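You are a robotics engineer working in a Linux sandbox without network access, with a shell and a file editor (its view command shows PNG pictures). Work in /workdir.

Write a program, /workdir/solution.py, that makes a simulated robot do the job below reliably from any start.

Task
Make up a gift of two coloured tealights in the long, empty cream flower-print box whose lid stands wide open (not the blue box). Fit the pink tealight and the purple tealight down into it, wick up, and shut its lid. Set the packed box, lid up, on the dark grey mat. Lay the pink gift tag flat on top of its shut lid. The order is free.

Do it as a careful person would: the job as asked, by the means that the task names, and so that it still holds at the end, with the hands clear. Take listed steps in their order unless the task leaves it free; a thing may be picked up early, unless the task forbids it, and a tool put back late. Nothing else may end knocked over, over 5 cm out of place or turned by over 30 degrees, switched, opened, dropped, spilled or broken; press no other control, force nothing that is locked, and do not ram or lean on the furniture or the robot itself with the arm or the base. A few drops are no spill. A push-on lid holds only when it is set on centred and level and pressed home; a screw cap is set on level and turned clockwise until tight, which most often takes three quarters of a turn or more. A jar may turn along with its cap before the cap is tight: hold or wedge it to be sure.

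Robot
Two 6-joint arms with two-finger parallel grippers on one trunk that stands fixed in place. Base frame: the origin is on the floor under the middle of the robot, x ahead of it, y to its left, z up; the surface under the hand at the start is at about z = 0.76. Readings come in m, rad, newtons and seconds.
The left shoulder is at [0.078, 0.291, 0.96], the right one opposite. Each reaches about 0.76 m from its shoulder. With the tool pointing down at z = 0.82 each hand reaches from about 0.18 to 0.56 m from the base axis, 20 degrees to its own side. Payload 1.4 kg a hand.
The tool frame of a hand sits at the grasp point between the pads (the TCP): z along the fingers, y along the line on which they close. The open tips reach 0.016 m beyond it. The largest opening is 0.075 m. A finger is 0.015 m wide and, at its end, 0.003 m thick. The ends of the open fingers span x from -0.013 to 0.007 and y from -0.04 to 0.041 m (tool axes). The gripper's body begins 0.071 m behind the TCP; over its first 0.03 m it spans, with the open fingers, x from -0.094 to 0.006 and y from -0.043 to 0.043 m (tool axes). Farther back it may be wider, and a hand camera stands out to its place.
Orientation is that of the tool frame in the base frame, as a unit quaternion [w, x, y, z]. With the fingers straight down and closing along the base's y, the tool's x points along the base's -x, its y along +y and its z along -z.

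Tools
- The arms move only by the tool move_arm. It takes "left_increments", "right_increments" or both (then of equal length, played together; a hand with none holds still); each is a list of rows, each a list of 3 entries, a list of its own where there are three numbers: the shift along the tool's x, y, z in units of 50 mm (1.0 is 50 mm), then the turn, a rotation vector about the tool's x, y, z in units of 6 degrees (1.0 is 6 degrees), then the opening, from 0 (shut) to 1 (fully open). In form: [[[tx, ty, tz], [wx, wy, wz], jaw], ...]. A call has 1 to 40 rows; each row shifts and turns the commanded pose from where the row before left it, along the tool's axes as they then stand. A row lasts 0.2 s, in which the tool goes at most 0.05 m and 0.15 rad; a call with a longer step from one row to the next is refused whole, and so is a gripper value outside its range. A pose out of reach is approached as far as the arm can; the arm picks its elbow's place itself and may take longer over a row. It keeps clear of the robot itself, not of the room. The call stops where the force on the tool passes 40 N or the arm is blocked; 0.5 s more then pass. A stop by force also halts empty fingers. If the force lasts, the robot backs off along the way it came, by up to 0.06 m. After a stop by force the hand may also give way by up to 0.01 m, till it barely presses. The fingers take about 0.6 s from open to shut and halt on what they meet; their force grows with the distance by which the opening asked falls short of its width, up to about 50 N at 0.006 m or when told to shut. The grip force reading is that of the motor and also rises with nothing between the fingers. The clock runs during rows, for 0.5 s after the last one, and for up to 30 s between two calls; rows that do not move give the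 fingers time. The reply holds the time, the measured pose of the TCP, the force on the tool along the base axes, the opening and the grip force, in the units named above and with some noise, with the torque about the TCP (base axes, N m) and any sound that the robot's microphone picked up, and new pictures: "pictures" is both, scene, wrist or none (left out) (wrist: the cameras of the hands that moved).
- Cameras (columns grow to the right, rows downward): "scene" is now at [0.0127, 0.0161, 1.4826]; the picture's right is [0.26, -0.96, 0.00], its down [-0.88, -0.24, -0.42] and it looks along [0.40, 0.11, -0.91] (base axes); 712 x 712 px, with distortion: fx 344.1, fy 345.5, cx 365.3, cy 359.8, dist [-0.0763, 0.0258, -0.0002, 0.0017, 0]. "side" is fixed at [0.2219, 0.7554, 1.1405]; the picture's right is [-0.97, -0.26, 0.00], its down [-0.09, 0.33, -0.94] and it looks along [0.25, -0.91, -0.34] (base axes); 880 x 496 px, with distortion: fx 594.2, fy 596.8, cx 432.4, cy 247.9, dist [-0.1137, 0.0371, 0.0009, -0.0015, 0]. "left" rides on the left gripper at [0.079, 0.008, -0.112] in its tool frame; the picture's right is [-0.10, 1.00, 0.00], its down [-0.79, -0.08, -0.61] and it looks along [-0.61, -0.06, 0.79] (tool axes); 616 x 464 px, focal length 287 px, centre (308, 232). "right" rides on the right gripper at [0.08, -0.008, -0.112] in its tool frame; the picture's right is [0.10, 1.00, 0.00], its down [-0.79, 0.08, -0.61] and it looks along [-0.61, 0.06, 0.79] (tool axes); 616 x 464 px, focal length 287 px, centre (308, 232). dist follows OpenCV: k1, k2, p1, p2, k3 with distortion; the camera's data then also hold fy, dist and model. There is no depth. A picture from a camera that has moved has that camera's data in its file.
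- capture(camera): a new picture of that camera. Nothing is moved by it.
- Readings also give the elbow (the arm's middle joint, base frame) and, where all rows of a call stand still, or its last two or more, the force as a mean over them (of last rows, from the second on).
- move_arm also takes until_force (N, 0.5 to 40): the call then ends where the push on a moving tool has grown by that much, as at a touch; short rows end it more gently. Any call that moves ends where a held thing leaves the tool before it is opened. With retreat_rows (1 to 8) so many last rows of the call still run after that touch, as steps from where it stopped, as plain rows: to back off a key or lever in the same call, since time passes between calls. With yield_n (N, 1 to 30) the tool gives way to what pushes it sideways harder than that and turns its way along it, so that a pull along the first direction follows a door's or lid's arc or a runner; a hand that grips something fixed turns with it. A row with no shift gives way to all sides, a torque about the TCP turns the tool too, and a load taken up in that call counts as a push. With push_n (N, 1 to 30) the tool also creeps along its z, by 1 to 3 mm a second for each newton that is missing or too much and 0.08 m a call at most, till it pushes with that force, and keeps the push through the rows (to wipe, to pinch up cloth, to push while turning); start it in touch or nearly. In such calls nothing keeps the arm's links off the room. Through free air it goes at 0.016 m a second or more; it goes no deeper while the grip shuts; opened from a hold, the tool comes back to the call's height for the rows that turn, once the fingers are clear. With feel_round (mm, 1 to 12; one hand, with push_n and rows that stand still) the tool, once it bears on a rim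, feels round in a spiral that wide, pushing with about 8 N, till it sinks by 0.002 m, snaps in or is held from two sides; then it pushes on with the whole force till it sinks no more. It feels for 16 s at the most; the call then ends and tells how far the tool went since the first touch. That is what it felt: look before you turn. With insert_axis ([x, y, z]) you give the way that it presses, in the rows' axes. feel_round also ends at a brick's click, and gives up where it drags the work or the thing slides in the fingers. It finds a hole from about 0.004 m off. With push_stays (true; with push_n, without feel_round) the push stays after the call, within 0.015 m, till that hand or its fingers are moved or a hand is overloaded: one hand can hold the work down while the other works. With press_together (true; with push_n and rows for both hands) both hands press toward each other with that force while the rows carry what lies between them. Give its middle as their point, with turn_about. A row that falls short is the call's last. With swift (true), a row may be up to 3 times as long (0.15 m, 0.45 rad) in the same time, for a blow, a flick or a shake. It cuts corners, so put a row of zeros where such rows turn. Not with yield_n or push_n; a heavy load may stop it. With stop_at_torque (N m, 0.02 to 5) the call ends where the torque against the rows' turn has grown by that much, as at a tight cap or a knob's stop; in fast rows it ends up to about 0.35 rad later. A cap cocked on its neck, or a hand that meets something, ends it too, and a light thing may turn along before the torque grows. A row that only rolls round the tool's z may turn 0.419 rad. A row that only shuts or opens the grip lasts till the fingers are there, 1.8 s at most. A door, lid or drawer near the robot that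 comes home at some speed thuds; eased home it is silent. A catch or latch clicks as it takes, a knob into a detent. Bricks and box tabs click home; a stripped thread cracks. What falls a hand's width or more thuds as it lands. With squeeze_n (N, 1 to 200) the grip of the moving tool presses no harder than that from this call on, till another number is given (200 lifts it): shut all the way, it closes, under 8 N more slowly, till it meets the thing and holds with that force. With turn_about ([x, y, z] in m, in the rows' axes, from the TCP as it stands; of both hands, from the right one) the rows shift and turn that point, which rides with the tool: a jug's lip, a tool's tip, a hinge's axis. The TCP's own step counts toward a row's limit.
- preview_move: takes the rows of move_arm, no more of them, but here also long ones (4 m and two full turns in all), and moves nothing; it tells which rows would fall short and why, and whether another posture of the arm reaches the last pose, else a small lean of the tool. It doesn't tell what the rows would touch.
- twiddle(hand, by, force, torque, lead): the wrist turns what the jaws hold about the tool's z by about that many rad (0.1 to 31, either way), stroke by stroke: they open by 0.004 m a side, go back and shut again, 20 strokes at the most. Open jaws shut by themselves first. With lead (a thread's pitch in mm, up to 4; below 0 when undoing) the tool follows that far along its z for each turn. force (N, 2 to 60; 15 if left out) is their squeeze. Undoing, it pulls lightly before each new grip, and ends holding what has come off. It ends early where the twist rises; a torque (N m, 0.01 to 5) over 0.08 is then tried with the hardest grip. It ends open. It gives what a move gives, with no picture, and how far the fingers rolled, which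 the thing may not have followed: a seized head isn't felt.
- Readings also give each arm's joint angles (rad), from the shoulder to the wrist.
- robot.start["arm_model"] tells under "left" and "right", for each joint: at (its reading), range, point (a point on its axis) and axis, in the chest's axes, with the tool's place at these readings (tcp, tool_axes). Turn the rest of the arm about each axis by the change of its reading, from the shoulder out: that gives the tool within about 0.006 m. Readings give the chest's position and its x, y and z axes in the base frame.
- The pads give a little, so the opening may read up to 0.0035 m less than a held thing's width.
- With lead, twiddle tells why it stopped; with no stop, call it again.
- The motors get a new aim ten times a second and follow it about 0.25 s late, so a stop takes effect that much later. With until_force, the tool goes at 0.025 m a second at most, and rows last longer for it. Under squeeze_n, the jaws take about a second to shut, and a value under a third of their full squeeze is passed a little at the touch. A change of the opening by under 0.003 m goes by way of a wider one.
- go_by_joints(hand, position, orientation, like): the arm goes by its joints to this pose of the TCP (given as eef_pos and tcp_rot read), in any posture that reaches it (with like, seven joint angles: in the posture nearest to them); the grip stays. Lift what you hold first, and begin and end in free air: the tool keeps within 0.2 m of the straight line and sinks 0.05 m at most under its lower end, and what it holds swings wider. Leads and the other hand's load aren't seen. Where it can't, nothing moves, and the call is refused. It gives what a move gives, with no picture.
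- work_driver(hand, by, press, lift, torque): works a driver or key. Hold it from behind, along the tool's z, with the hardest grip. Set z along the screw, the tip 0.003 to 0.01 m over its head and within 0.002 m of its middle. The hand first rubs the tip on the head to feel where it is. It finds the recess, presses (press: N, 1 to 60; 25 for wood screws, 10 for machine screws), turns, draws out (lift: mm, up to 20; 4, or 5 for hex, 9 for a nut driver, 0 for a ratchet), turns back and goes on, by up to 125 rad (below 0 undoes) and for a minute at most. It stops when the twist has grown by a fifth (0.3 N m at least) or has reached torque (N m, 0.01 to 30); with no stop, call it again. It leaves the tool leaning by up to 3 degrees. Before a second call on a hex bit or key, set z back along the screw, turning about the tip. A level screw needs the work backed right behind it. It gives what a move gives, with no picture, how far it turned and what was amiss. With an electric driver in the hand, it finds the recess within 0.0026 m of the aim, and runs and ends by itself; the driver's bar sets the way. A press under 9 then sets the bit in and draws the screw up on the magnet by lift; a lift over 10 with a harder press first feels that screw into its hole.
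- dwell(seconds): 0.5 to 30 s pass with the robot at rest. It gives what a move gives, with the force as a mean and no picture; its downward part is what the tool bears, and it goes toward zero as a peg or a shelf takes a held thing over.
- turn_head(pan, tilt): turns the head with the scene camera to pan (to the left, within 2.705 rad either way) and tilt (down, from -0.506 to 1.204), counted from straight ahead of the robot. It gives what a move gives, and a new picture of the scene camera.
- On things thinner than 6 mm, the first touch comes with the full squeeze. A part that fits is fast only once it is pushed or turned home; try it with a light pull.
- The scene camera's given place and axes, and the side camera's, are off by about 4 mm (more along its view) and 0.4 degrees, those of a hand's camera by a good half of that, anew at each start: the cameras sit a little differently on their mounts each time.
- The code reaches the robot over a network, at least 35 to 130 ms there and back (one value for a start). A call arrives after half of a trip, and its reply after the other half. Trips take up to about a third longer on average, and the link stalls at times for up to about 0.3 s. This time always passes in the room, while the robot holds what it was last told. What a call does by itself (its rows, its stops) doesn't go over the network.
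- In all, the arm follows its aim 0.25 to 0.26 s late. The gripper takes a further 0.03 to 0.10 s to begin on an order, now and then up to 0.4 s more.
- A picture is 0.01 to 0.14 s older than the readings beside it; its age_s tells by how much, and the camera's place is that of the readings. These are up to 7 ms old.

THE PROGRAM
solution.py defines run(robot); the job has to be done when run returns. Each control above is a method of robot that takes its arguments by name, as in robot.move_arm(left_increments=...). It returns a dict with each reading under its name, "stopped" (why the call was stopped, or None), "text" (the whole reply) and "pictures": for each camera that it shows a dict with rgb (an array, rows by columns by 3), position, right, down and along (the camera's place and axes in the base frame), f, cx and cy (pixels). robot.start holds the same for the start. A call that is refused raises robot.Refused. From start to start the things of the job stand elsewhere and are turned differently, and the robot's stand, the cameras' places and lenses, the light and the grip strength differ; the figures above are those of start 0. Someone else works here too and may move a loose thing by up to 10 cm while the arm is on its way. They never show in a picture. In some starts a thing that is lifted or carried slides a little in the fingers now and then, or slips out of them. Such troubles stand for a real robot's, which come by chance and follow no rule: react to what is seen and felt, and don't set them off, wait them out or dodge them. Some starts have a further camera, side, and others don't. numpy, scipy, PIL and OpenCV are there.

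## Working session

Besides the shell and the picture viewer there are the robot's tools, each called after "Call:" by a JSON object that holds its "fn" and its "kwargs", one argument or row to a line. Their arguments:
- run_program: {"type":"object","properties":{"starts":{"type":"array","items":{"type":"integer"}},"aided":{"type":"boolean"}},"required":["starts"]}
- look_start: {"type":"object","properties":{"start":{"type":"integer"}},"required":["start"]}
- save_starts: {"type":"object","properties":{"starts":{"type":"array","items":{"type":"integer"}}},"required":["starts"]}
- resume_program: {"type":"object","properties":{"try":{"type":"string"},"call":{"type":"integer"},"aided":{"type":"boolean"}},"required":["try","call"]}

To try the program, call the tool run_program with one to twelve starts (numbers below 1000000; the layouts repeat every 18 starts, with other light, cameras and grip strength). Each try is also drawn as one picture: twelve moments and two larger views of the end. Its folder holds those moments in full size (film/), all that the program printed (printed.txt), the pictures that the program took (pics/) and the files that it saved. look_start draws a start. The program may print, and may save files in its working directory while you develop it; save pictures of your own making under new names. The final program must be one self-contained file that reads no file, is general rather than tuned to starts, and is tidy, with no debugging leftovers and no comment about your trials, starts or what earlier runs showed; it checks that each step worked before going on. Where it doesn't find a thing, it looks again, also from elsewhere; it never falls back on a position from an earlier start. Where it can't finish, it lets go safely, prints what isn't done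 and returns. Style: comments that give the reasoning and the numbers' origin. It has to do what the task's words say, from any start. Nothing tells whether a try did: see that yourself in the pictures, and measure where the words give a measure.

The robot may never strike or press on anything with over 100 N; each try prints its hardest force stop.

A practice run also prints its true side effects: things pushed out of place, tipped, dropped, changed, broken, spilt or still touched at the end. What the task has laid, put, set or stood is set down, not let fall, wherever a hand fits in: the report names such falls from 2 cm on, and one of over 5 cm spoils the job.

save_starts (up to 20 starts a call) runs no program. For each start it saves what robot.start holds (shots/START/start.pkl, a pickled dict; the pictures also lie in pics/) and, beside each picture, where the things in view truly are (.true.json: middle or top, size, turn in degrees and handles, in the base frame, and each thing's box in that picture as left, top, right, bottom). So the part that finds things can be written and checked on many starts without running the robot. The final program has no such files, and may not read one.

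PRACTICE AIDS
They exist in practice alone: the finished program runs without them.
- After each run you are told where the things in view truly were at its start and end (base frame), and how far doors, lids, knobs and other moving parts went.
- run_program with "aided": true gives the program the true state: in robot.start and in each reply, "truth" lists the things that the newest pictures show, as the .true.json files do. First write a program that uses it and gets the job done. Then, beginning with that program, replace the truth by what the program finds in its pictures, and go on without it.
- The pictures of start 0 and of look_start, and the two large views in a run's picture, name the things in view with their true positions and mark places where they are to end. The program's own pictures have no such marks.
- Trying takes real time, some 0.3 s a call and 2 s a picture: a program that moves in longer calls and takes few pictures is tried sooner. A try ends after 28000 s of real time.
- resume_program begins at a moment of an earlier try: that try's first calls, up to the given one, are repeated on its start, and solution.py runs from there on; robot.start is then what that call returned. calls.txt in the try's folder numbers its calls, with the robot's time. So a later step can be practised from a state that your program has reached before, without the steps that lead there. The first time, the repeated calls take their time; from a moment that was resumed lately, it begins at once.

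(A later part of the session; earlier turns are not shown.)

```bash
cd /workdir && cat src/d_job.py | head -420
```

```text
# ---------------------------------------------------------------------------------------------
# The job
# ---------------------------------------------------------------------------------------------

HEAD_POSES = ((0, 1.05), (0.45, 1.05), (-0.45, 1.05), (0, 1.2), (0, 0.85))      # pan, tilt
# A search's score for the right thing and for its best rival on the desk lie either side of these.
LEAST_SCORE = {"mat": 0.57, "box": 0.68, "tag": 0.82, "pink": 0.72, "purple": 0.76}
MOST_SURPRISE = 25      # chi-squared; six degrees of freedom pass it once in three thousand
CARRY_HEIGHT = 0.032    # over the flat things on the desk, and low enough for a slip to do no harm
EMPTY_HEIGHT = 0.08     # over the open lid
OPEN_ANGLES = (110, 122, 134)       # degrees at which an open lid may stay once it has swung


def is_good(fit):
    """A thing in its place shows three quarters of its edges or more; one elsewhere, up to a half."""
    return fit.support >= 0.65 and fit.surprise < MOST_SURPRISE


def best_fit(world, view, name):
    """In a hand's picture edges are sought close by, and also as far off as the belief allows.

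    That is at least 20 pixels, some 10 mm. The box's parallel edges are easily confused, so there
    the next best matches are tried too, until one leaves no doubt.
    """
    if view.q is None:
        schedules = [(3, 2, 2, 1.5)] + [(12, 5, 3, 2, 1.5)] * (name == "mat")
        return best_of(world.fit(view, name, reaches) for reaches in schedules)
    far = 20 if name == "fingers" else int(np.clip(3.5 * world.blur(view, name), 20, 90))
    fits = [world.fit(view, name, (6, 4, 3, 2.5))]
    for rank in range(5 if name == "box" else 1):
        fits.append(world.fit(view, name, (far, 9, 5, 3, 2.5), rank))
        if is_good(best_of(fits)) and best_of(fits).support > 0.85:
            break
    return best_of(fits)


def bold(fit):
    """With more freedom, wrong edges are met more easily; such a fit has to be clearly better."""
    return fit._replace(support=fit.support - 0.15)


def best_of(fits):
    return max(fits, key=lambda fit: (is_good(fit), fit.support))


class Job:
    def __init__(self, robot):
        self.robot = robot
        self.arms = {side: Arm(robot, side) for side in SIDES}
        self.world = World()
        self.calibrated = False
        self.missing = THINGS   # what the last survey did not find
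        self.packed = {}        # the tealights seen to sit in the box: their poses in its frame
        self.grip = None        # by which the held thing was taken
        self.origin = None      # where it lay
        self.tried = []         # the hands and grips that have failed since the last good carry
        self.bench = None       # where the open box was set down to be packed
        self.overview = None    # the last picture of the whole desk

    # ----- moving

    def tool(self, side):
        return self.world.tool(side, self.arms[side].q)

    def held(self, side):
        return next((name for name, holder in self.world.holder.items() if holder == side), None)

    def line(self, side, *tools, step, pressing=False):
        """Take the tool straight through these true poses, by step a row."""
        tools = [self.tool(side), *tools]
        path = [self.world.readings(side, tool)[0]
                for a, b in zip(tools, tools[1:]) for tool in between(a, b, step)]
        try:
            self.arms[side].follow(np.clip(path, JOINT_LOW + 0.02, JOINT_HIGH - 0.02), pressing)
        finally:        # also where it is cut short: what has slipped lies under the hand
            self.world.note_posture(side, self.arms[side].q)

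    def travel(self, side, goal):
        """Swing the joints evenly to the goal; rise over what is in the way and swerve round the chest."""
        world, name, start = self.world, self.held(side), self.tool(side)
        points, floor, step = hand_points(self.arms[side].jaw * FULL_OPENING), EMPTY_HEIGHT, 0.04
        if name:
            points = np.vstack([hand_points(self.arms[side].opening),
                                apply(world.hold(name), thing_points(name, world.lid))])
            floor, step = CARRY_HEIGHT, 0.02
        first, last = self.arms[side].q, world.readings(side, goal)[0]
        tools, detours = [], []
        for t in np.linspace(0, 1, 2 + int(np.abs(last - first).max() / (2 * step))):
            tool = world.tool(side, first + (last - first) * t)
            tool[2, 3] = start[2, 3] + (goal[2, 3] - start[2, 3]) * t
            detour = Z * max(0, TABLE + floor - apply(tool, points)[:, 2].min())
            for _ in range(40):     # 12 mm is the arm's error in motion; body_gap has its own on top
                there = shifted(tool, detour)
                cramped = (plate_gap(apply(there, points)) < 0.012
                           or body_gap(side, world.readings(side, there)[0]) < 0.03)
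                if not cramped and world.gap(apply(there, points)) > 0.012:
                    break
                detour = detour + (X if cramped else Z) * 0.005
            tools.append(tool)
            detours.append(detour)
        # A detour also holds for its neighbours, so that the line between two poses cuts no corner.
        tools = [shifted(tool, np.max(detours[max(0, k - 1):k + 2], axis=0)) for k, tool in enumerate(tools)]
        self.line(side, *tools, goal, step=step)

    def park(self, side):
        """Out to its side and 0.2 m over the desk, an arm hides nothing and is clear of the other."""
        swing = SIDES[side] * 70 * DEG
        tool = hand_pose(apply(pose(shoulder(side), Z * swing), X * 0.27), swing, 0)
        if np.linalg.norm(self.tool(side)[:3, 3] - tool[:3, 3]) > 0.03:
            self.travel(side, tool)

    def use(self, side):
        for other in SIDES:
            if other != side:
                self.park(other)

    # ----- seeing

    def hand_view(self, side):
        """A still row lets the arm come to rest, since the picture is older than the readings."""
        arm = self.arms[side]
        reply = arm.send([[[0, 0, 0], [0, 0, 0], arm.jaw]], pictures="wrist")
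        self.world.note_posture(side, arm.q)
        self.world.let_lid_swing()
        return View(side, reply["pictures"][side], arm.q, arm.opening)

    def believe(self, fit):
        """Take a thing's edges into the belief if they are where the belief allows."""
        if is_good(fit):
            self.world = fit.world
        return is_good(fit)

    def refit(self, view, name):
        return self.believe(best_fit(self.world, view, name))

    def lid_fits(self, view, angles):
        """The box fitted with its lid starting from each of these angles, in degrees."""
        for angle in angles:
            world = self.world.fork()
            world.set_lid(angle * DEG)
            yield best_fit(world, view, "box")

    def sightings(self, view, name, centre, reach, least, heading=None):
        """Fits at the places that a search proposes, each as if the thing had been put there anew."""
        camera = self.world.camera(view)
        foot = self.world.thing(name)[2, 3] if name in self.world.anchor else TABLE + PAD / 2
        for score, place in search(view, camera, name, centre, reach, foot, self.world.lid, heading):
            if score > least:
                # The search took the height for granted, so slide along the ray to the right one.
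                rise = self.world.resting(name, place)[2, 3] - foot
                place[:3, 3] += (place[:3, 3] - camera[:3, 3]) * rise / (foot - camera[2, 3])
                yield best_fit(self.world.supposing(name, place), view, name)

    def locate(self, view, name):
        """Seek a thing where it was, within the 10 cm by which someone may have moved it, and anywhere."""
        # Other round things come near the wax's score where it is overexposed, or seen aslant by a hand.
        least = LEAST_SCORE[name] + 0.18 * (name in LIGHTS and (view.burnt or view.q is not None))
        if name in self.world.anchor:
            place, stay = self.world.thing(name), best_fit(self.world, view, name)
            fits = [stay._replace(support=stay.support + 0.15)]     # a new place must be clearly better
            if stay.support < 0.85 or not is_good(stay):
                # Mat and box may hide each other by half, and close by they have no rivals.
                share = 0.55 if name in ("mat", "box") else 1
                fits += self.sightings(view, name, place[:2, 3], 0.13, share * least, yaw_of(place))
                fits += [best_fit(self.world.supposing(name, place), view, name)] * (name == "mat")
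            if self.believe(best_of(fits)):
                return True
        return any(map(self.believe, self.sightings(view, name, (0.42, 0), 0.62, least)))

    def loosen(self, name, shift, foot=None):
        """Allow for what a touch may have done to a thing, which still lies level on its support."""
        place = self.world.thing(name)
        place = pose((*place[:2, 3], place[2, 3] if foot is None else foot), Z * yaw_of(place))
        self.world.put(name, place, [shift, shift, 0.0007, 0.005, 0.005, shift / 0.08, 0.1])

    def suppose(self, name, shift=(0, 0, 0)):
        """Take a thing to have come to rest somewhere about here, until a picture tells more."""
        self.world = self.world.supposing(name, shifted(self.world.thing(name), shift))

    def see_held(self, view, name):
        """Between flat pads a thing can slide and pivot, but not move along their line."""
        hold, side = self.world.hold(name), self.world.holder[name]
        closing, fits = np.abs(hold[1, :3]), []
        for slid in (1, 4):
            shift = slid * np.array([0.0015, 0.0015, 0.0025]) * (1 - closing) + 0.0005
            self.world.put(name, hold, [*shift, *(0.02 + slid * 0.06 * closing), 0.1], holder=side)
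            fit = best_fit(self.world, view, name)
            fits.append(bold(fit) if slid > 1 and name == "box" else fit)
            if not is_good(fit) and name == "box" and self.lid_open():
                fits += map(bold, self.lid_fits(view, OPEN_ANGLES))
            fit = best_of(fits)
            if self.believe(fit) or fit.seen < 10:      # wholly hidden, it is taken to sit as before
                return True
        if name != "box" or fit.support <= 0.5:
            return False
        self.world = fit.world      # in its own shade, the box shows little more than half of its edges
        return True

    def see_others(self, view, skip):
        """Things seen by the way refine the arm's errors; a wrong match would spoil them, so be strict."""
        for name in THINGS:
            if name != skip and self.world.holder.get(name, "") is None and self.world.blur(view, name) < 8:
                fit = best_fit(self.world, view, name)
                if fit.seen >= 25 and fit.support > 0.8 and fit.surprise < 15:
                    self.world = fit.world

    def see_wanted(self, view, name, roughly):
        """A small shift is simply followed; a lid may have swung, and a fallen thing may lie aslant."""
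        before = self.world.thing(name)
        fits = [best_fit(self.world, view, name)]
        if not is_good(fits[-1]):
            self.loosen(name, 0.005)
            fits.append(best_fit(self.world, view, name))
        if not is_good(fits[-1]) and name == "box" and self.lid_open():
            fits += map(bold, self.lid_fits(view, OPEN_ANGLES))
        if not is_good(fits[-1]) and name not in ("mat", "box"):
            self.world.put(name, before, (0.005, 0.005, 0.005, 0.2, 0.2, 0.1, 0))
            fits.append(best_fit(self.world, view, name))
        fit = best_of(fits)
        found = self.believe(fit) or (roughly and (fit.support > 0.5 or fit.seen < 20))
        return found and distance(before, self.world.thing(name)) < 0.015

    def look(self, side, wanted=None, roughly=False):
        """Update all that the hand's camera shows. The wanted thing must be there, and not have moved.

        Where its rough place will do, it is enough that the picture does not speak against it.
        """
        view, name = self.hand_view(side), self.held(side)
        if name and not self.see_held(view, name):
            raise Setback(f"the {name} is not seen in the hand")
        self.see_others(view, skip=wanted)
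        if wanted and not self.see_wanted(view, wanted, roughly):
            raise Setback(f"the {wanted} is not where it was")
        return view

    def desk_views(self):
        """Pictures of the desk: from the head turned several ways, then from each hand."""
        for pan, tilt in HEAD_POSES:
            view = View("scene", self.robot.turn_head(pan=pan, tilt=tilt)["pictures"]["scene"])
            if (pan, tilt) == HEAD_POSES[0]:
                self.overview = view
            yield view
        for side, sign in SIDES.items():
            for swing, (out, lean) in itertools.product((25, -15, -50), ((0.3, 0), (0.42, 25))):
                tip = apply(pose(shoulder(side), Z * sign * swing * DEG), (out, 0, 0.03))
                self.travel(side, hand_pose(tip, sign * swing * DEG, lean * DEG))
                yield self.hand_view(side)
            self.park(side)

    def survey(self):
        """With both arms out of the way, find everything that is not packed."""
        for side in SIDES:
            self.park(side)
        self.missing = [name for name in THINGS if name not in self.packed]
        for view in self.desk_views():
            for _ in range(2):      # a thing that is found explains what it hides of the others
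                self.missing = [name for name in self.missing if not self.locate(view, name)]
            if not self.missing:
                return
        raise Setback("not found: " + ", ".join(self.missing))

    def doubt(self):
        """Forget what was learnt of arms and cameras, and keep only roughly where the things are."""
        old, self.world, self.calibrated = self.world, World(self.world.lid), False
        for name in THINGS:
            if name in old.anchor:
                self.world = self.world.supposing(name, old.thing(name))

    def calibrate(self, side):
        """The open fingers show the camera's mount, and the level mat shows the joints' offsets.

        Three postures as unlike as can be tell the offsets apart. Until then the hand may be
        0.03 m off, so it keeps well over the desk.
        """
        self.use(side)
        self.arms[side].jaw = 1.0
        for name in ("mat", "tag"):
            options = viewpoints(self.world, side, self.world.thing(name)[:3, 3], 0.1)
            if options:
                break
        visited, views = [self.arms[side].q], []
        while options and len(views) < 3:
            if len(visited) > len(views) + 3:
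                raise Setback(f"the {name} is not where it was")
            q, tool = max(options, key=lambda option: min(np.linalg.norm(option[0] - q) for q in visited))
            visited.append(q)
            self.travel(side, tool)
            view = self.hand_view(side)
            if self.refit(view, name):
                self.see_others(view, skip=name)
                views.append(view)
        # The dark fingers show best where the mat is not behind them.
        for view in sorted(views, key=lambda view: -best_fit(self.world, view, "fingers").support)[:1]:
            self.refit(view, "fingers")

    # ----- handling

    def take(self, side, name, grip, tool):
        """Look twice on the way down, since the thing may be moved until the last moment."""
        arm = self.arms[side]

        def over(height):
            return shifted(self.world.thing(name) @ tool, Z * height)

        self.use(side)
        arm.jaw = grip.opening / FULL_OPENING
        self.travel(side, over(LOOK_HEIGHT))
        self.look(side, name)
        self.line(side, over(NEAR_HEIGHT), step=0.01)
        self.look(side, name)
        self.settle(side, over(NEAR_HEIGHT))
        self.line(side, over(-grip.press), step=0.005, pressing=grip.press > 0)
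        arm.grip(0, squeeze_n=grip.squeeze)
        if abs(arm.opening - grip.width) > 0.004:       # the pads give by up to 3.5 mm
            self.suppose(name)
            raise Setback(f"the {name} is not between the fingers")
        arm.lost = False
        self.grip, self.origin, lifted = grip, self.world.thing(name), over(0.034)
        hold = inverse(self.tool(side)) @ self.world.thing(name) @ tool @ inverse(grip.tool)
        hold[1, 3] = inverse(grip.tool)[1, 3]           # the closing jaws have centred it
        self.world.put(name, hold, [0] * 7, holder=side)
        self.line(side, lifted, step=0.007)
        self.look(side)

    def settle(self, side, tool):
        """Correct a small error while nothing touches; under 1.5 mm the friction makes it a lottery."""
        for _ in range(2):
            error = inverse(self.tool(side)) @ tool
            if np.linalg.norm(error[:3, 3]) > 0.0015 or np.linalg.norm(turn_of(error)) > 1 * DEG:
                self.line(side, tool, step=0.003)

    def release(self, side, foot):
        """Open a little and draw back: from a tealight along the tilted fingers, else straight up.

        Rising costs reach, so a stretched arm is also drawn in till it has 10 mm to spare.
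        """
        name = self.held(side)
        self.loosen(name, 0.003, foot)
        self.arms[side].grip(self.grip.release)
        tool = self.tool(side)
        clear = shifted(tool, (-tool[:3, 2] if name in LIGHTS else Z) * 0.05)
        self.line(side, self.world.tool(side, self.world.readings(side, clear, reserve=0.01)[0]), step=0.01)

    def put(self, side, name, goals):
        """Aim the thing, not the hand: each look shows anew how it sits in the fingers."""
        goal = best_put(self.world, side, name, self.grip._replace(tool=inverse(self.world.hold(name))), goals)[1]
        if goal is None:
            raise Setback(f"the {name} cannot be put down as it is held")
        fine = name in LIGHTS and goal.parent == "box"      # box and tag hide much of what they go on

        def at(shift):
            return shifted(place_of(self.world, goal)[0], shift) @ inverse(self.world.hold(name))

        self.travel(side, at(place_of(self.world, goal)[1]))
        self.look(side, goal.parent, roughly=not fine)
        near = Z * (NEAR_HEIGHT if name in LIGHTS else 0.01)    # a tealight's goal is 15 mm under the rim
        self.line(side, at(near + Z * 0.006), at(near), step=0.006)
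        self.look(side, "box" if fine else None)
        self.settle(side, at(near))
        self.line(side, at(-Z * (0 if fine else 0.001)), step=0.003, pressing=True)
        self.release(side, place_of(self.world, goal)[0][2, 3])
        if goal.parent:
            self.loosen(goal.parent, 0.002)

    def carry(self, name, goals):
        """Carry a thing to the best of the goals and tell by which hand; or to a stop on the way."""
        # One failure may be chance. After more, other grips and the other hand get their turn.
        takes = [(cost + sum(side == hand and 0.5 + np.allclose(tool, way) for hand, way in self.tried[1:]),
                  side, grip, tool) for cost, side, grip, tool in takes_for(self.world, name)]
        take = direct = best_carry(self.world, name, takes, goals)[1]
        if direct is None:
            take, goals = self.plan_stop(name, takes, goals)
        _, side, grip, tool = take
        self.tried.append((side, tool))
        self.take(side, name, grip, tool)
        self.put(side, name, goals)
        self.tried = []
        return side if direct else None

    def bare_places(self, name):
        """Forty places on the bare desk, near the middle, with room for the fingers round the thing."""
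        headings = [0] if name in LIGHTS else range(0, 360 if name == "box" else 180, 30)
        places = [pose((x, y, TABLE), Z * heading * DEG) for x in np.arange(0.24, 0.47, 0.04)
                  for y in np.arange(-0.28, 0.41, 0.04) for heading in headings]
        points = thing_points(name, self.world.lid)
        room = self.overview.room(self.world.camera(self.overview), np.array([apply(p, points) for p in places]))
        places = [place for place, least in zip(places, room.min(axis=1)) if least > 0.022]
        return sorted(places, key=lambda place: distance(place, pose((0.32, 0, 0))))[:40]

    def set_aside(self, name):
        self.carry(name, desk_goals(name, self.bare_places(name)))

    def plan_stop(self, name, takes, goals):
        """The take and the goals for a stop from where a hand can bring the thing to its goals."""
        best = math.inf, None, None
        for place in self.bare_places(name):
            stops = desk_goals(name, [place])
            cost, take = best_carry(self.world, name, takes, stops)
            if cost < best[0]:
                future = self.world.fork()
                future.put(name, place, [0] * 7)
                cost += best_carry(future, name, takes_for(future, name), goals)[0]
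            if cost < best[0]:
                best = cost, take, stops
        if best[1] is None:
            raise Setback(f"no hand can bring the {name} to its place")
        return best[1:]

    def free_hands(self):
        """Set a held thing back where it was taken, open the jaws a little and rise."""
        for side, arm in self.arms.items():
            name = self.held(side)
            if name and self.is_held(side):
                tool = self.origin @ inverse(self.world.hold(name))
                self.travel(side, shifted(tool, Z * 0.03))
                self.line(side, shifted(tool, -Z * 0.001), step=0.004, pressing=True)
                self.release(side, self.origin[2, 3])
            elif name:      # it has slipped out and lies somewhere below
                self.suppose(name)
```

```bash
cd /workdir && sed -n 420,620p src/d_job.py; cat dev/tail.py; cat dev/x_drop.py; cat dev/ed.py
```

```text
                self.suppose(name)
            if arm.jaw == 0:
                arm.grip(arm.opening + 0.012)

    def is_held(self, side):
        arm = self.arms[side]
        arm.grip(0)
        return not arm.lost and abs(arm.opening - self.grip.width) < 0.004

    # ----- the steps

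    def lid_open(self):
        return self.world.lid != 0

    def in_frame(self, parent, name):
        return inverse(self.world.thing(parent)) @ self.world.thing(name)

    def box_is_set(self):
        """Its middle is well inside the mat, whose half width is 0.05 m, and it stands level."""
        box = self.in_frame("mat", "box")
        return math.hypot(*box[:2, 3]) < 0.03 and tilt_of(box) < 4 * DEG

    def tag_is_laid(self):
        """Its middle is over the inner half of the lid, at the lid's height, and it lies flat."""
        tag = self.in_frame("box", "tag")
        return (abs(tag[0, 3]) < 0.04 and abs(tag[1, 3]) < 0.01 and abs(tag[2, 3] - HINGE[2]) < 0.006
                and tilt_of(tag) < 6 * DEG)

    def set_box(self):
        """On the mat; but where that is too near the chest for the work, the open box goes to the desk."""
        lights = [name for name in LIGHTS if name not in self.packed]
        goals = box_goals(self.world, mat_goals(self.world.thing("mat")), lights + ["tag"])
        if not goals and self.lid_open():
            goals = box_goals(self.world, desk_goals("box", self.bare_places("box")), lights)
        if not goals and distance(self.world.thing("tag"), self.world.thing("mat")) < 0.12:
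            self.set_aside("tag")       # it lies in the box's way
        elif not goals:
            raise Setback("there is no place for the box where the hands can work")
        elif self.carry("box", goals):
            self.bench = self.world.thing("box")

    def inspect(self, *names):
        """Note which of these tealights sit flat on the box's floor.

        Seen aslant over the front wall, one that rides high shows out of line with the walls.
        """
        box, options = self.world.thing("box"), []
        for side in SIDES:
            for q, tool in viewpoints(self.world, side, box[:3, 3], 0.075):
                eye = apply(inverse(box) @ tool, HAND_BALLS[0, :3])
                cost = np.linalg.norm(eye - (0, 0.1, 0.14)) + 0.02 * np.linalg.norm(q - self.arms[side].q)
                options.append((cost, side, tool))
        if not options:
            raise Setback("no hand can look into the box")
        _, side, tool = min(options, key=lambda option: option[0])
        self.use(side)
        self.arms[side].jaw = 1.0
        self.travel(side, tool)
        for name in names:
            self.world.forget(name)
            self.packed.pop(name, None)
        view = self.look(side, "box")
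        box = self.world.thing("box")
        for name in names:
            score, place = search(view, self.world.camera(view), name, box[:2, 3], 0.09, box[2, 3] + WALL, 0)[0]
            self.world.put(name, place, (0.005, 0.003, 0.004, 0.1, 0.1, 0, 0))
            if score < 0.4 or not self.refit(view, name):
                self.world.forget(name)
                continue
            light = self.in_frame("box", name)
            # Within the walls and level on the floor; lying on a wall, that side would be 19 mm higher.
            if np.all(np.abs(light[:3, 3]) < (0.066, 0.005, 0.005)) and tilt_of(light) < 10 * DEG:
                self.packed[name] = light
                self.world.forget(name)

    def pack(self, name):
        if np.all(np.abs(self.in_frame("box", name)[:2, 3]) < np.array(BOX[:2]) / 2):
            self.inspect(name)      # it has slipped into the box, perhaps well
            if name not in self.world.anchor:
                return
        landings = [LANDING, -LANDING]
        for other in self.packed.values():      # a tealight and a finger's room from the other one
            landings = [x for x in (other[0, 3] + 2 * LANDING, other[0, 3] - 2 * LANDING) if abs(x) < 0.05]
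            landings = landings or [-math.copysign(0.05, other[0, 3])]
        if self.carry(name, light_goals(landings, (0, 0.002, 0.004))):
            self.inspect(name, *self.packed)

    def shut_lid(self):
        """One fingertip swings the lid over and presses it home; the other passes before the box."""
        _, side, tool = best_lid_hand(self.world)
        if side is None:
            raise Setback("no hand reaches the lid")
        arm = self.arms[side]

        def at(shift):
            return self.world.thing("box") @ shifted(tool, shift)

        self.use(side)
        arm.jaw = 1.0
        self.travel(side, at(LID_PATH[0]))
        self.look(side, "box")
        self.settle(side, at(LID_PATH[0]))
        self.line(side, at(LID_PATH[1]), step=0.008)
        arm.heard = ""
        self.line(side, *map(at, LID_PATH[2:]), step=0.004, pressing=True)
        if "click" not in arm.heard:
            self.line(side, at(LID_PATH[-1] - Z * 0.004), step=0.002, pressing=True)
        self.line(side, at(LID_PATH[-1] + Z * 0.06), step=0.01)
        # A lid that has not caught may stand anywhere; the angle that fits the picture best tells.
        angles = [0] if "click" in arm.heard else range(0, 136, 15)
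        self.loosen("box", 0.004)
        self.world = best_of(self.lid_fits(self.hand_view(side), angles)).world
        self.loosen("box", 0.002)

    def draw_tag_out(self):
        """The fingertips press on it by 2 mm, some 3 N. It follows them for two thirds of the way."""
        side, tool, shift = best_draw(self.world)
        tool = inverse(self.world.thing("tag")) @ tool

        def at(offset):
            return shifted(self.world.thing("tag") @ tool, offset)

        self.use(side)
        self.arms[side].jaw = DRAW_OPENING / FULL_OPENING
        self.travel(side, at(shift + Z * LOOK_HEIGHT))
        self.look(side, "tag")
        self.line(side, at(Z * 0.012), step=0.01)
        self.line(side, at(-Z * 0.002), at(1.5 * shift - Z * 0.002), step=0.005, pressing=True)
        self.line(side, at(1.5 * shift + Z * 0.03), step=0.01)
        self.suppose("tag", shift)

    def lay_tag(self):
        """A tag that was moved or has slipped out may lie where no grip fits, or lean on the box.

        Leaning by over 15 degrees across its width, it slips under the lower fingertip.
        """
        tag, free = self.world.thing("tag"), takes_for(self.world, "tag")
        if tag[2, 3] > TABLE + MAT[2] - 0.002 and (not free or abs(tag[2, 1]) > math.sin(15 * DEG)):
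            self.set_aside("box")
            self.suppose("tag")
            self.survey()
            self.set_aside("tag")
        elif not free:
            self.draw_tag_out()
        elif side := self.carry("tag", tag_goals()):
            self.look(side, "tag")

    def to_do(self):
        """What is still to be done, in order: (words, step)."""
        missing = [name for name in THINGS
                   if name in self.missing or not (name in self.world.anchor or name in self.packed)]
        if missing:
            return [("finding the " + ", ".join(missing), self.survey)]
        at_hand = self.bench is not None and distance(self.bench, self.world.thing("box")) < 0.02
        steps = [("bringing the open box within reach", self.set_box, at_hand or not self.lid_open())]
        steps += [(f"packing the {name} tealight", lambda name=name: self.pack(name), name in self.packed)
                  for name in LIGHTS]
        steps += [("shutting the lid", self.shut_lid, not self.lid_open()),
                  ("setting the box on the mat", self.set_box, self.box_is_set()),
                  ("laying the tag on the lid", self.lay_tag, self.tag_is_laid())]
        return [(words, step) for words, step, done in steps if not done]


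def run(robot):
    job = Job(robot)
    setbacks = 0
    for _ in range(40):
        try:
            job.free_hands()
            if setbacks == 3:       # three in a row are no chance, so the belief is at fault
                job.doubt()
            job.survey()
            if not job.calibrated:
                for side in SIDES:
                    job.calibrate(side)
                job.calibrated = True
                job.survey()
            steps = job.to_do()
            if not steps:
                print("The gift is made up.")
                return
            steps[0][1]()
            setbacks = 0
        except Slip as slip:
            print("Looking afresh:", slip)
            job.tried, setbacks = [], 0
        except (Setback, robot.Refused) as setback:
            print("Looking afresh:", setback)
            setbacks += 1
            if setbacks == 6:
                break
    for step in (job.free_hands, lambda: job.park("left"), lambda: job.park("right")):
        try:
            step()
        except (Setback, robot.Refused) as setback:
            print("While letting go:", setback)
    print("Not done:", "; ".join(words for words, _ in job.to_do()))


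# ===== DEV LOGGING (not part of the final program)
import pickle, time, traceback, builtins
np.set_printoptions(precision=1, suppress=True, linewidth=220)
_OUT = open('out.txt', 'w'); _LOG = []; _ST = {'t': 0, 'n': 0, 'truth': None, 'job': None}
def _say(*a): _OUT.write(' '.join(map(str, a)) + '\n'); _OUT.flush()
def print(*a): builtins.print(*a); _say('PRINT', *a)
class _Robot:
    def __init__(s, r): s.r = r; s.start = r.start; s.Refused = r.Refused
    def __getattr__(s, k):
        def f(**kw):
            o = getattr(s.r, k)(**kw); _ST['n'] += 1; _ST['t'] = o.get('t', _ST['t']); _ST['o'] = o
            if o.get('pictures'): _ST['truth'] = o.get('truth')
            if o.get('heard') or o.get('stopped'): _say('   !!', _ST['n'], o.get('heard'), o.get('stopped'))
            for l in o.get('text', '').split('\n'):
                if not l.startswith(('left_', 'right_', 'chest', 't:', 'head', 'left joints', 'right joints', 'picture')) and l.strip(): _say('   TEXT', _ST['n'], l[:250])
            return o
        return f
def _wrap(cls, name, before=None, after=None):
    f = getattr(cls, name)
    def g(s, *a, **k):
        b = before(s, *a, **k) if before else None
        r = f(s, *a, **k)
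        if after: after(s, r, b, *a, **k)
        return r
    setattr(cls, name, g)
for _n in ('survey', 'calibrate', 'set_box', 'pack', 'inspect', 'shut_lid', 'lay_tag', 'release', 'plan_stop'):
    _wrap(Job, _n, lambda s, *a, _n=_n, **k: _say(f"== {_n} {[x for x in a if isinstance(x,str)]} call {_ST['n']} t={_ST['t']:.0f}"))
_wrap(Job, 'take', lambda s, side, name, grip, tool: _say(f"== take {side} {name} lean {math.degrees(math.acos(-grip.tool[2,2])):.0f} at {grip.tool[:3,3]*1000} call {_ST['n']}"))
_wrap(Job, 'put', lambda s, side, name, goals: _say(f"== put {side} {name} call {_ST['n']}"))
def _line(s, r, b, side, *tools, **k):
    T = s.tool(side); G = tools[-1]
    _say(f"   {_ST['n']} line {side[0]} to {G[:3,3]*1000} err {(T[:3,3]-G[:3,3])*1000} rot {turn_of(T@inverse(G))/DEG} f {_ST['o'][side+'_ft_force']} w {s.arms[side].opening}")
_wrap(Job, 'line', None, _line)
_wrap(Arm, 'grip', lambda s, *a, **k: forward(s.side, s.q), lambda s, r, b, *a, **k: _say(f"   {_ST['n']} grip {a} -> {s.opening} moved {(forward(s.side, s.q) - b)[:3,3]*1000} f {_ST['o'][s.side+'_ft_force']}"))
def _truth(name, near):
    n = {'mat': 'piercing mat', 'box': 'flowered gift box', 'tag': 'chipboard tag'}.get(name, 'tealight')
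    c = [t for t in _ST['truth'] or [] if t['name'] == n and 'centre' in t]
    if not c: return ''
    t = min(c, key=lambda t: np.linalg.norm(np.array(t['centre'][:2]) - near[:2, 3]))
    return f"truth-est {(np.r_[t['centre'][:2], t['foot_top_z'][0]] - near[:3,3])*1000} tilt {t.get('tilt')}"
_best_fit = best_fit
def best_fit(s, view, name):
    r = _best_fit(s, view, name)
    r.seen >= 10 and _say(f"      fit {_ST['n']} {view.camera} {name} {r.support:.2f}/{r.seen} s{r.surprise:.0f}" + ('' if name == 'fingers' else
      f" d {(r.world.thing(name)[:3,3]-s.thing(name)[:3,3])*1000} at {r.world.thing(name)[:3,3]*1000} tilt {tilt_of(r.world.thing(name))/DEG:.1f}" + (f" yaw {yaw_of(r.world.thing(name))/DEG:.1f}" if name not in LIGHTS else '') + (f" lid {r.world.lid/DEG:.0f}" if name == 'box' else '') + ' ' + _truth(name, r.world.thing(name))) + ('' if is_good(r) else ' BAD'))
    return r
_search = search
def search(view, cam, kind, *a, **k):
    r = _search(view, cam, kind, *a, **k); _say(f"      search {kind}", *[f"{s:.2f}@{p[0,3]:.3f},{p[1,3]:.3f}" for s, p in r]); return r
def _keep(s, r, b, *a, **k): _LOG.append((_ST['n'], r.camera, r.q, r.opening, s.world.fork().__dict__, dict(s.packed), _ST['truth']))
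_wrap(Job, 'hand_view', None, _keep)
_wrap(Job, 'inspect', None, lambda s, r, b, *a: _say('   packed', {k: (v[:3, 3] * 1000, round(tilt_of(v) / DEG, 1)) for k, v in s.packed.items()}))
_run = run
def run(robot):
    t0 = time.process_time()
    try: _run(_Robot(robot))
    except Exception: _say(traceback.format_exc()); raise
    finally: _say(f"END t={_ST['t']:.0f} cpu={time.process_time()-t0:.0f}"); pickle.dump(_LOG, open('worlds.pkl', 'wb'))

# my own faults, to try the recovery: (along, across, turn) from the goal in the box's frame
_MODES = [(0, 0.028, 0), (0, -0.045, 90), (0.01, 0.05, 0), (0, -0.035, 45), (0.105, 0, 0), (0, -0.024, 0), (0.03, 0.04, -30), (-0.095, 0.02, 20)]
_put = Job.put; _F = {}
_wrap(Job, 'set_aside', lambda s, n: _say(f'PRINT aside {n}'))
def _faulty(s, side, name, goals):
    if name != 'tag' or goals[0].parent is None: return _put(s, side, name, goals)
    if 'plan' not in _F:
        k = int(s.world.thing('mat')[0, 3] * 1e5) % 8; _F['plan'] = (_MODES * 2)[k:k + 3]
    while _F['plan']:
        x, y, a = _F['plan'].pop(0)
        gs = [Goal('box', pose((x, y, HINGE[2]), Z * (a + t) * DEG), Z * 0.035, 0) for t in (0, 180)]
        gs = [(strain(s.world, side, T), T) for g in gs for T in [shifted(*place_of(s.world, g)) @ inverse(s.world.hold(name))]]
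        c, T = min(gs, key=lambda g: g[0])
        if c == math.inf: continue
        _say('PRINT FAULT', name, x, y, a)
        s.travel(side, T); arm = s.arms[side]
        arm.grip(arm.opening + 0.014); arm.grip(0); arm.lost = True
        s.free_hands()
        raise Setback('dropped on purpose')
    return _put(s, side, name, goals)
Job.put = _faulty
def sub(path, old, new, count=1):
    path = {'a':'/workdir/src/a_geometry.py','b':'/workdir/src/b_vision.py','c':'/workdir/src/c_motion.py','d':'/workdir/src/d_job.py'}.get(path,path)
    s = open(path).read()
    assert s.count(old) >= 1, (path, old)
    open(path, 'w').write(s.replace(old, new, count))
```

```bash
cd /workdir && cat src/c_motion.py
```

```text
# ---------------------------------------------------------------------------------------------
# Moving one arm
# ---------------------------------------------------------------------------------------------

class Setback(Exception):
    """A step did not go as planned. The hands are freed and the desk is looked at afresh."""


class Slip(Setback):
    """The held thing has left the fingers. That comes by chance, and is no fault of belief or grip."""


class Arm:
    """Drives an arm along joint readings, ahead of its friction."""

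    # By how much each joint trails its command, measured by moving it to and fro.
    FRICTION = np.array([0.003, 0.012, 0.009, 0.006, 0.005, 0.005])

    def __init__(self, robot, side):
        self.robot, self.side = robot, side
        self.read(robot.start)
        self.command = self.q
        self.jaw = 1.0
        self.heard = ""
        self.lost = False

    def read(self, reply):
        self.q = backward(self.side, read_pose(reply, self.side))[0]
        self.opening = reply[self.side + "_grip_width"]

    def send(self, rows, aim=None, **options):
        """Friction and sag leave the tool up to 0.01 m from its aim; farther off, it is held up."""
        reply = self.robot.move_arm(**{self.side + "_increments": rows}, **options)
        self.read(reply)
        self.heard += str(reply.get("heard", ""))
        miss = np.eye(4) if aim is None else inverse(aim) @ forward(self.side, self.q)
        if reply["stopped"] or np.linalg.norm(miss[:3, 3]) > 0.022 or np.linalg.norm(turn_of(miss)) > 6 * DEG:
            self.command = self.q
            self.lost = "left the tool" in str(reply["stopped"])
            if not reply["stopped"]:
                # Going to where it stands resets the command, as a stop does. It is refused
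                # only at the arm's limits, where the robot has done that itself.
                with contextlib.suppress(self.robot.Refused):
                    self.robot.go_by_joints(hand=self.side, position=reply[self.side + "_eef_pos"],
                                            orientation=reply[self.side + "_tcp_rot"],
                                            like=reply[self.side + "_joint angles"])
            words = f"the {self.side} arm stopped: {reply['stopped'] or 'it fell short'}"
            raise Slip(words) if self.lost else Setback(words)
        return reply

    def grip(self, opening, **options):
        """Five still rows give the jaws the second that they take under a squeeze."""
        self.jaw = float(min(opening / FULL_OPENING, 1))
        self.send([[[0, 0, 0], [0, 0, 0], self.jaw]] * 5, **options)

    def follow(self, path, pressing=False):
        """Each joint's command leads it by three quarters of its friction, which never overshoots."""
        limit = 1.2 * self.FRICTION
        lead, stuck = np.clip(self.command - self.q, -limit, limit), self.q
        rows, last = [], forward(self.side, self.command)
        for q in path:
            way = np.sign(q - stuck) * (np.abs(q - stuck) > 0.0025)
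            lead = np.where(way, way * np.maximum(0.75 * self.FRICTION, way * lead), lead)
            stuck = np.where(way, q, stuck)
            for tool in between(last, forward(self.side, q + lead), 0.048):
                step, last = inverse(last) @ tool, tool
                rows.append([(step[:3, 3] / 0.05).tolist(), (turn_of(step) / (6 * DEG)).tolist(), self.jaw])
                if len(rows) == 40:
                    self.send(rows, last)
                    rows = []
        if rows:
            self.send(rows, last)
        self.command = path[-1] + lead
        if not pressing:    # in free air, half of what is missing is taken for sag and not for friction
            self.command = self.q + np.clip((self.command - self.q + lead) / 2, -limit, limit)


# ---------------------------------------------------------------------------------------------
# Choosing a hand, a grip and a place
# ---------------------------------------------------------------------------------------------

# tool: the tool's pose in the thing's frame. The jaws come at opening, hold width and let go
# to release. press is how far the tips are driven on into the desk.
Grip = namedtuple("Grip", "tool opening width release squeeze press cost")
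# place: the thing's pose in its parent's frame (None: the base). approach: the shift from there
# to where the hand first stops and looks.
Goal = namedtuple("Goal", "parent place approach cost")

LOOK_HEIGHT = 0.06      # over a grasp, the whole thing shows between and before the fingers
NEAR_HEIGHT = 0.022     # over a grasp or a goal, nothing touches yet
LANDING = 0.034         # tealights at this distance from the box's middle leave room for the fingers
INSERT_TILT = 28 * DEG
DRAW_OPENING = 0.02     # two fingertips so far apart keep a drawn tag from turning


def grips_for(name, lid):
    """A lean gives reach; the costs prefer the leans at which the hand is farthest from trouble."""
    if name in LIGHTS:      # at half its height, so that the tips stay off the box's floor
        return [Grip(hand_pose((0.004 * math.tan(lean * DEG), 0, 0.007), 0, lean * DEG),
                     0.054, 2 * LIGHT_RADIUS, 0.0465, 12, 0, ((lean - 15) / 30) ** 2)
                for lean in range(0, 41, 5)]
    if name == "tag":       # 1 mm thick: the tips must sweep the desk, nearly flat on it
        return [Grip(hand_pose((x, 0, 0.0054 * math.sin(lean * DEG)), 0, lean * DEG), 0.066, TAG[1], 0.062,
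                     10, 0.004, (lean / 10) ** 2 + (x / 0.025) ** 2)
                for x in (-0.018, 0, 0.018) for lean in (0, 5, 10)]
    if not lid:             # low down, unless the tag lies under a finger
        return [Grip(hand_pose((x, 0, z), yaw, lean * DEG), 0.062, BOX[1], 0.056, 10, 0,
                     (x / 0.06) ** 2 + 200 * (z - 0.007))
                for x in (-0.06, 0, 0.06) for z in (0.007, 0.012) for yaw in (0, math.pi) for lean in (0, 15, 30)]
    # The open box is pinched by an end wall, farther from the lid the more the hand leans.
    return [Grip(hand_pose((end * (BOX[0] - WALL) / 2, lean * 0.00016, 0.007), 90 * DEG, lean * DEG),
                 0.021, WALL, 0.018, 20, 0, ((lean - 15) / 25) ** 2)
            for end in (1, -1) for lean in range(5, 36, 5)]


def turns_for(name):
    """The turns about its own upright that leave a thing the same."""
    step = 15 if name in LIGHTS else 180 if name == "tag" else 360
    return [pose(turn=Z * angle * DEG) for angle in range(0, 360, step)]


def light_goals(landings, rises):
    """A tealight has 1 mm of play a side, less than the arm's error.

    Tilted along the box, its round low edge enters first and centres it between the walls.
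    It is let go 3 mm over the floor, or a little higher where the lower finger needs that, and
    settles some 18 mm beyond that edge. Turned by +90 degrees, the hand has its camera behind
    the lid, which then hides the opening.
    """
    return [Goal("box", pose((x - high * 0.018, 0.001, 0.004 + rise), -Y * high * INSERT_TILT)
                 @ pose(X * high * LIGHT_RADIUS, Z * turn * DEG), Z * 0.033,
                 200 * rise + 2 * (turn > 0))
            for x in landings for high in (1, -1) for turn in (90, -90) for rise in rises]


def tag_goals():
    """Best along the lid, with the fingers passing down on both sides of the box; else across it."""
    return [Goal("box", pose((x, 0, HINGE[2]), Z * turn * DEG), Z * 0.02, (x / 0.02) ** 2 + (turn % 180 > 0))
            for x in (-0.015, 0, 0.015) for turn in (0, 90, 180, 270)]


def place_of(world, goal):
    """A goal's place in the base frame, and the shift to its approach."""
    parent = np.eye(4) if goal.parent is None else world.thing(goal.parent)
    return parent @ goal.place, parent[:3, :3] @ goal.approach


def strain(world, side, *tools):
    """How near these poses come to the arm's limits; infinite where one is too near for corrections."""
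    worst = 0
    for tool in tools:
        q, spare = world.readings(side, tool)
        room = min((q - JOINT_LOW).min(), (JOINT_HIGH - q).min())
        gap = body_gap(side, q) if spare > 0.006 and room > 0.06 else 0
        if gap < 0.012:
            return math.inf
        worst = max(worst, 0.008 / spare + 0.06 / room + 0.008 / gap)
    return worst


def best_way(world, side, name, ways, opening):
    """Of the ways (tool, shift to its approach, cost, label) the least cost and its label.

    The fingers had better keep well off whatever else is there. A plan must leave them 1.5 mm,
    of which the real hold may use up 1 mm.
    """
    least_gap = 0.0005 if world.holder[name] else 0.0015
    ranked = [(cost + strain(world, side, tool, shifted(tool, approach)), k)
              for k, (tool, approach, cost, _) in enumerate(ways)]
    best = math.inf, None
    for cost, k in sorted(ranked):
        if cost >= best[0]:
            break
        gap = world.gap(apply(ways[k][0], hand_points(opening)), skip=name)
        if gap > least_gap and cost + 0.003 / gap < best[0]:
            best = cost + 0.003 / gap, ways[k][3]
    return best


def best_take(world, side, name, grip):
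    """The cost, and the tool's pose in the thing's frame. Tips that sweep may touch what it lies on."""
    place = world.thing(name)
    place = shifted(place, Z * grip.press * (1 + 2 * tilt_of(place)))
    return best_way(world, side, name, [(place @ turn @ grip.tool, Z * LOOK_HEIGHT, grip.cost, turn @ grip.tool)
                                        for turn in turns_for(name)], grip.opening)


def best_put(world, side, name, grip, goals):
    """The cost, and the goal. Tips that sweep the desk may also touch what the thing is put on."""
    places = [place_of(world, goal) for goal in goals]
    return best_way(world, side, name, [(shifted(place @ grip.tool, Z * grip.press), approach, goal.cost, goal)
                                        for goal, (place, approach) in zip(goals, places)], grip.release)


def takes_for(world, name):
    """Every (cost, side, grip, tool in the thing's frame) by which a thing can be taken."""
    options = [(side, grip, best_take(world, side, name, grip))
               for side in SIDES for grip in grips_for(name, world.lid)]
    return [(cost, side, grip, tool) for side, grip, (cost, tool) in options if cost < math.inf]


def best_carry(world, name, takes, goals):
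    """The least cost of taking a thing and putting it at one of the goals, and that take."""
    best = math.inf, None
    for take in sorted(takes, key=lambda take: take[0]):
        if take[0] < best[0]:
            cost = take[0] + best_put(world, take[1], name, take[2], goals)[0]
            if cost < best[0]:
                best = cost, take
    return best


# Where one fingertip of the wide open hand goes to shut the lid: forward and up from the hinge. It
# comes down behind the lid's stop, follows the lid round at 26 mm and presses 4 mm into its top.
LID_PATH = np.array([(0, -40, 60), (0, -40, 14), (0, -29, 14), (0, -14, 23), (0, 0, 26), (0, 13, 23),
                     (0, 22, 15), (0, 26, 8), (0, 27, 3), (0, 27, -3)]) * 0.001


def best_lid_hand(world):
    """The cost, the side, and the tool's pose in the box's frame with that fingertip at the hinge."""
    box, best = world.thing("box"), (math.inf, None, None)
    for side, x, yaw, lean in itertools.product(SIDES, (0, -0.03, 0.03), (0, math.pi), (5, 15, 25)):
        tool = hand_pose(HINGE + (x, FULL_OPENING / 2, 0.0054 * math.sin(lean * DEG)), yaw, lean * DEG)
        cost = (strain(world, side, *(box @ shifted(tool, LID_PATH[k]) for k in (0, 1, -1)))
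                + (x / 0.05) ** 2 + (lean / 40) ** 2)
        if cost < best[0]:
            best = cost, side, tool
    return best


def best_draw(world):
    """The side, the tool on the tag's middle, and the least shift along the desk after which a grip fits."""
    tag, points = world.thing("tag"), thing_points("tag", 0)
    tools = [hand_pose(tag[:3, 3] + Z * 0.0054 * math.sin(lean * DEG), yaw * DEG, -lean * DEG)
             for yaw in range(-90, 91, 30) for lean in (0, 10, 20)]
    for length, heading in itertools.product((0.03, 0.05, 0.07), (0, 30, -30, 60, -60, 90, -90, 135, -135)):
        shift, future = apply(pose(turn=Z * heading * DEG), X * length), world.fork()
        future.put("tag", shifted(tag, shift), [0] * 7)
        if world.gap(apply(future.thing("tag"), points), skip="tag") > 0.012 and takes_for(future, "tag"):
            ways = [(tool, shift + Z * LOOK_HEIGHT, 0, tool) for tool in tools]
            _, tool, side = min(((*best_way(world, side, "tag", ways, DRAW_OPENING), side) for side in SIDES),
                                key=lambda option: option[0])
            if tool is not None:
                return side, tool, shift
    raise Setback("no hand reaches the tag")


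def desk_goals(name, places):
    return [Goal(None, place @ turn, Z * 0.03, 0) for place in places for turn in turns_for(name)]


def mat_goals(mat):
    """Every heading on the mat's middle, or up to 18 mm farther from the chest if that is near."""
    offsets = (0, 0.009, 0.018) if mat[0, 3] < CHEST_PLATE[0] + 0.11 else (0,)
    return [Goal("mat", inverse(mat) @ pose(mat[:3, 3] + (offset, 0, MAT[2]), Z * heading),
                 (offset, 0, 0.03) @ mat[:3, :3], 50 * offset)
            for offset in offsets for heading in np.arange(0, 360, 15) * DEG]


def box_goals(world, goals, loose):
    """Those of the box's goals where the work that remains can be done, with its cost added.

    A loose thing that no one hand can both take and put needs a stop on the way, which counts
    as much as a very awkward pose. The box must not bar the last way to take a thing.
    """
    free_takes = {name: takes_for(world, name) for name in loose}
    points, result = thing_points("box", world.lid and LID_STOP), []
    for goal in goals:
        future, place = world.fork(), place_of(world, goal)[0]
        future.forget("mat")
        if min(future.gap(apply(place, points), skip="box"), plate_gap(apply(place, points))) < 0.008:
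            continue
        future = world.fork()
        future.put("box", place, [0] * 7)
        cost = goal.cost + (best_lid_hand(future)[0] if world.lid else 0)
        for name in loose:
            if cost < math.inf:
                future.put("box", place, [0] * 7, lid=0 if name == "tag" else world.lid)
                places = tag_goals() if name == "tag" else light_goals((LANDING, -LANDING), [0])
                crowded = distance(world.thing(name), place) < 0.17     # the box may be in the way
                takes = takes_for(future, name) if crowded else free_takes[name]
                direct = best_carry(future, name, takes, places)[0]
                if direct < math.inf or (free_takes[name] and not takes):
                    cost += direct
                else:
                    anyhow = [(4, side, grip, None) for side in SIDES for grip in grips_for(name, 0)[::2]]
                    cost += best_carry(future, name, anyhow, places)[0]
        if cost < math.inf:
            result.append(goal._replace(cost=cost))
    return result


def viewpoints(world, side, point, height):
    """(joint readings, tool) from which the hand's camera has a point before the fingers."""
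    found = []
    for yaw, lean, away in itertools.product(range(-150, 181, 30), (-10, 5, 20, 35), (0.09, 0.13, 0.2)):
        # That ray lies 25 degrees over the camera's axis, clear of the fingers.
        tool = hand_pose(point, yaw * DEG, lean * DEG) @ pose((0.22 * away - 0.052, 0, TIP - away))
        x, _, z = apply(tool, hand_points(FULL_OPENING)).min(axis=0)
        if x > CHEST_PLATE[0] and z > TABLE + height and strain(world, side, tool) < 1:
            found.append((world.readings(side, tool)[0], tool))
    return found
```

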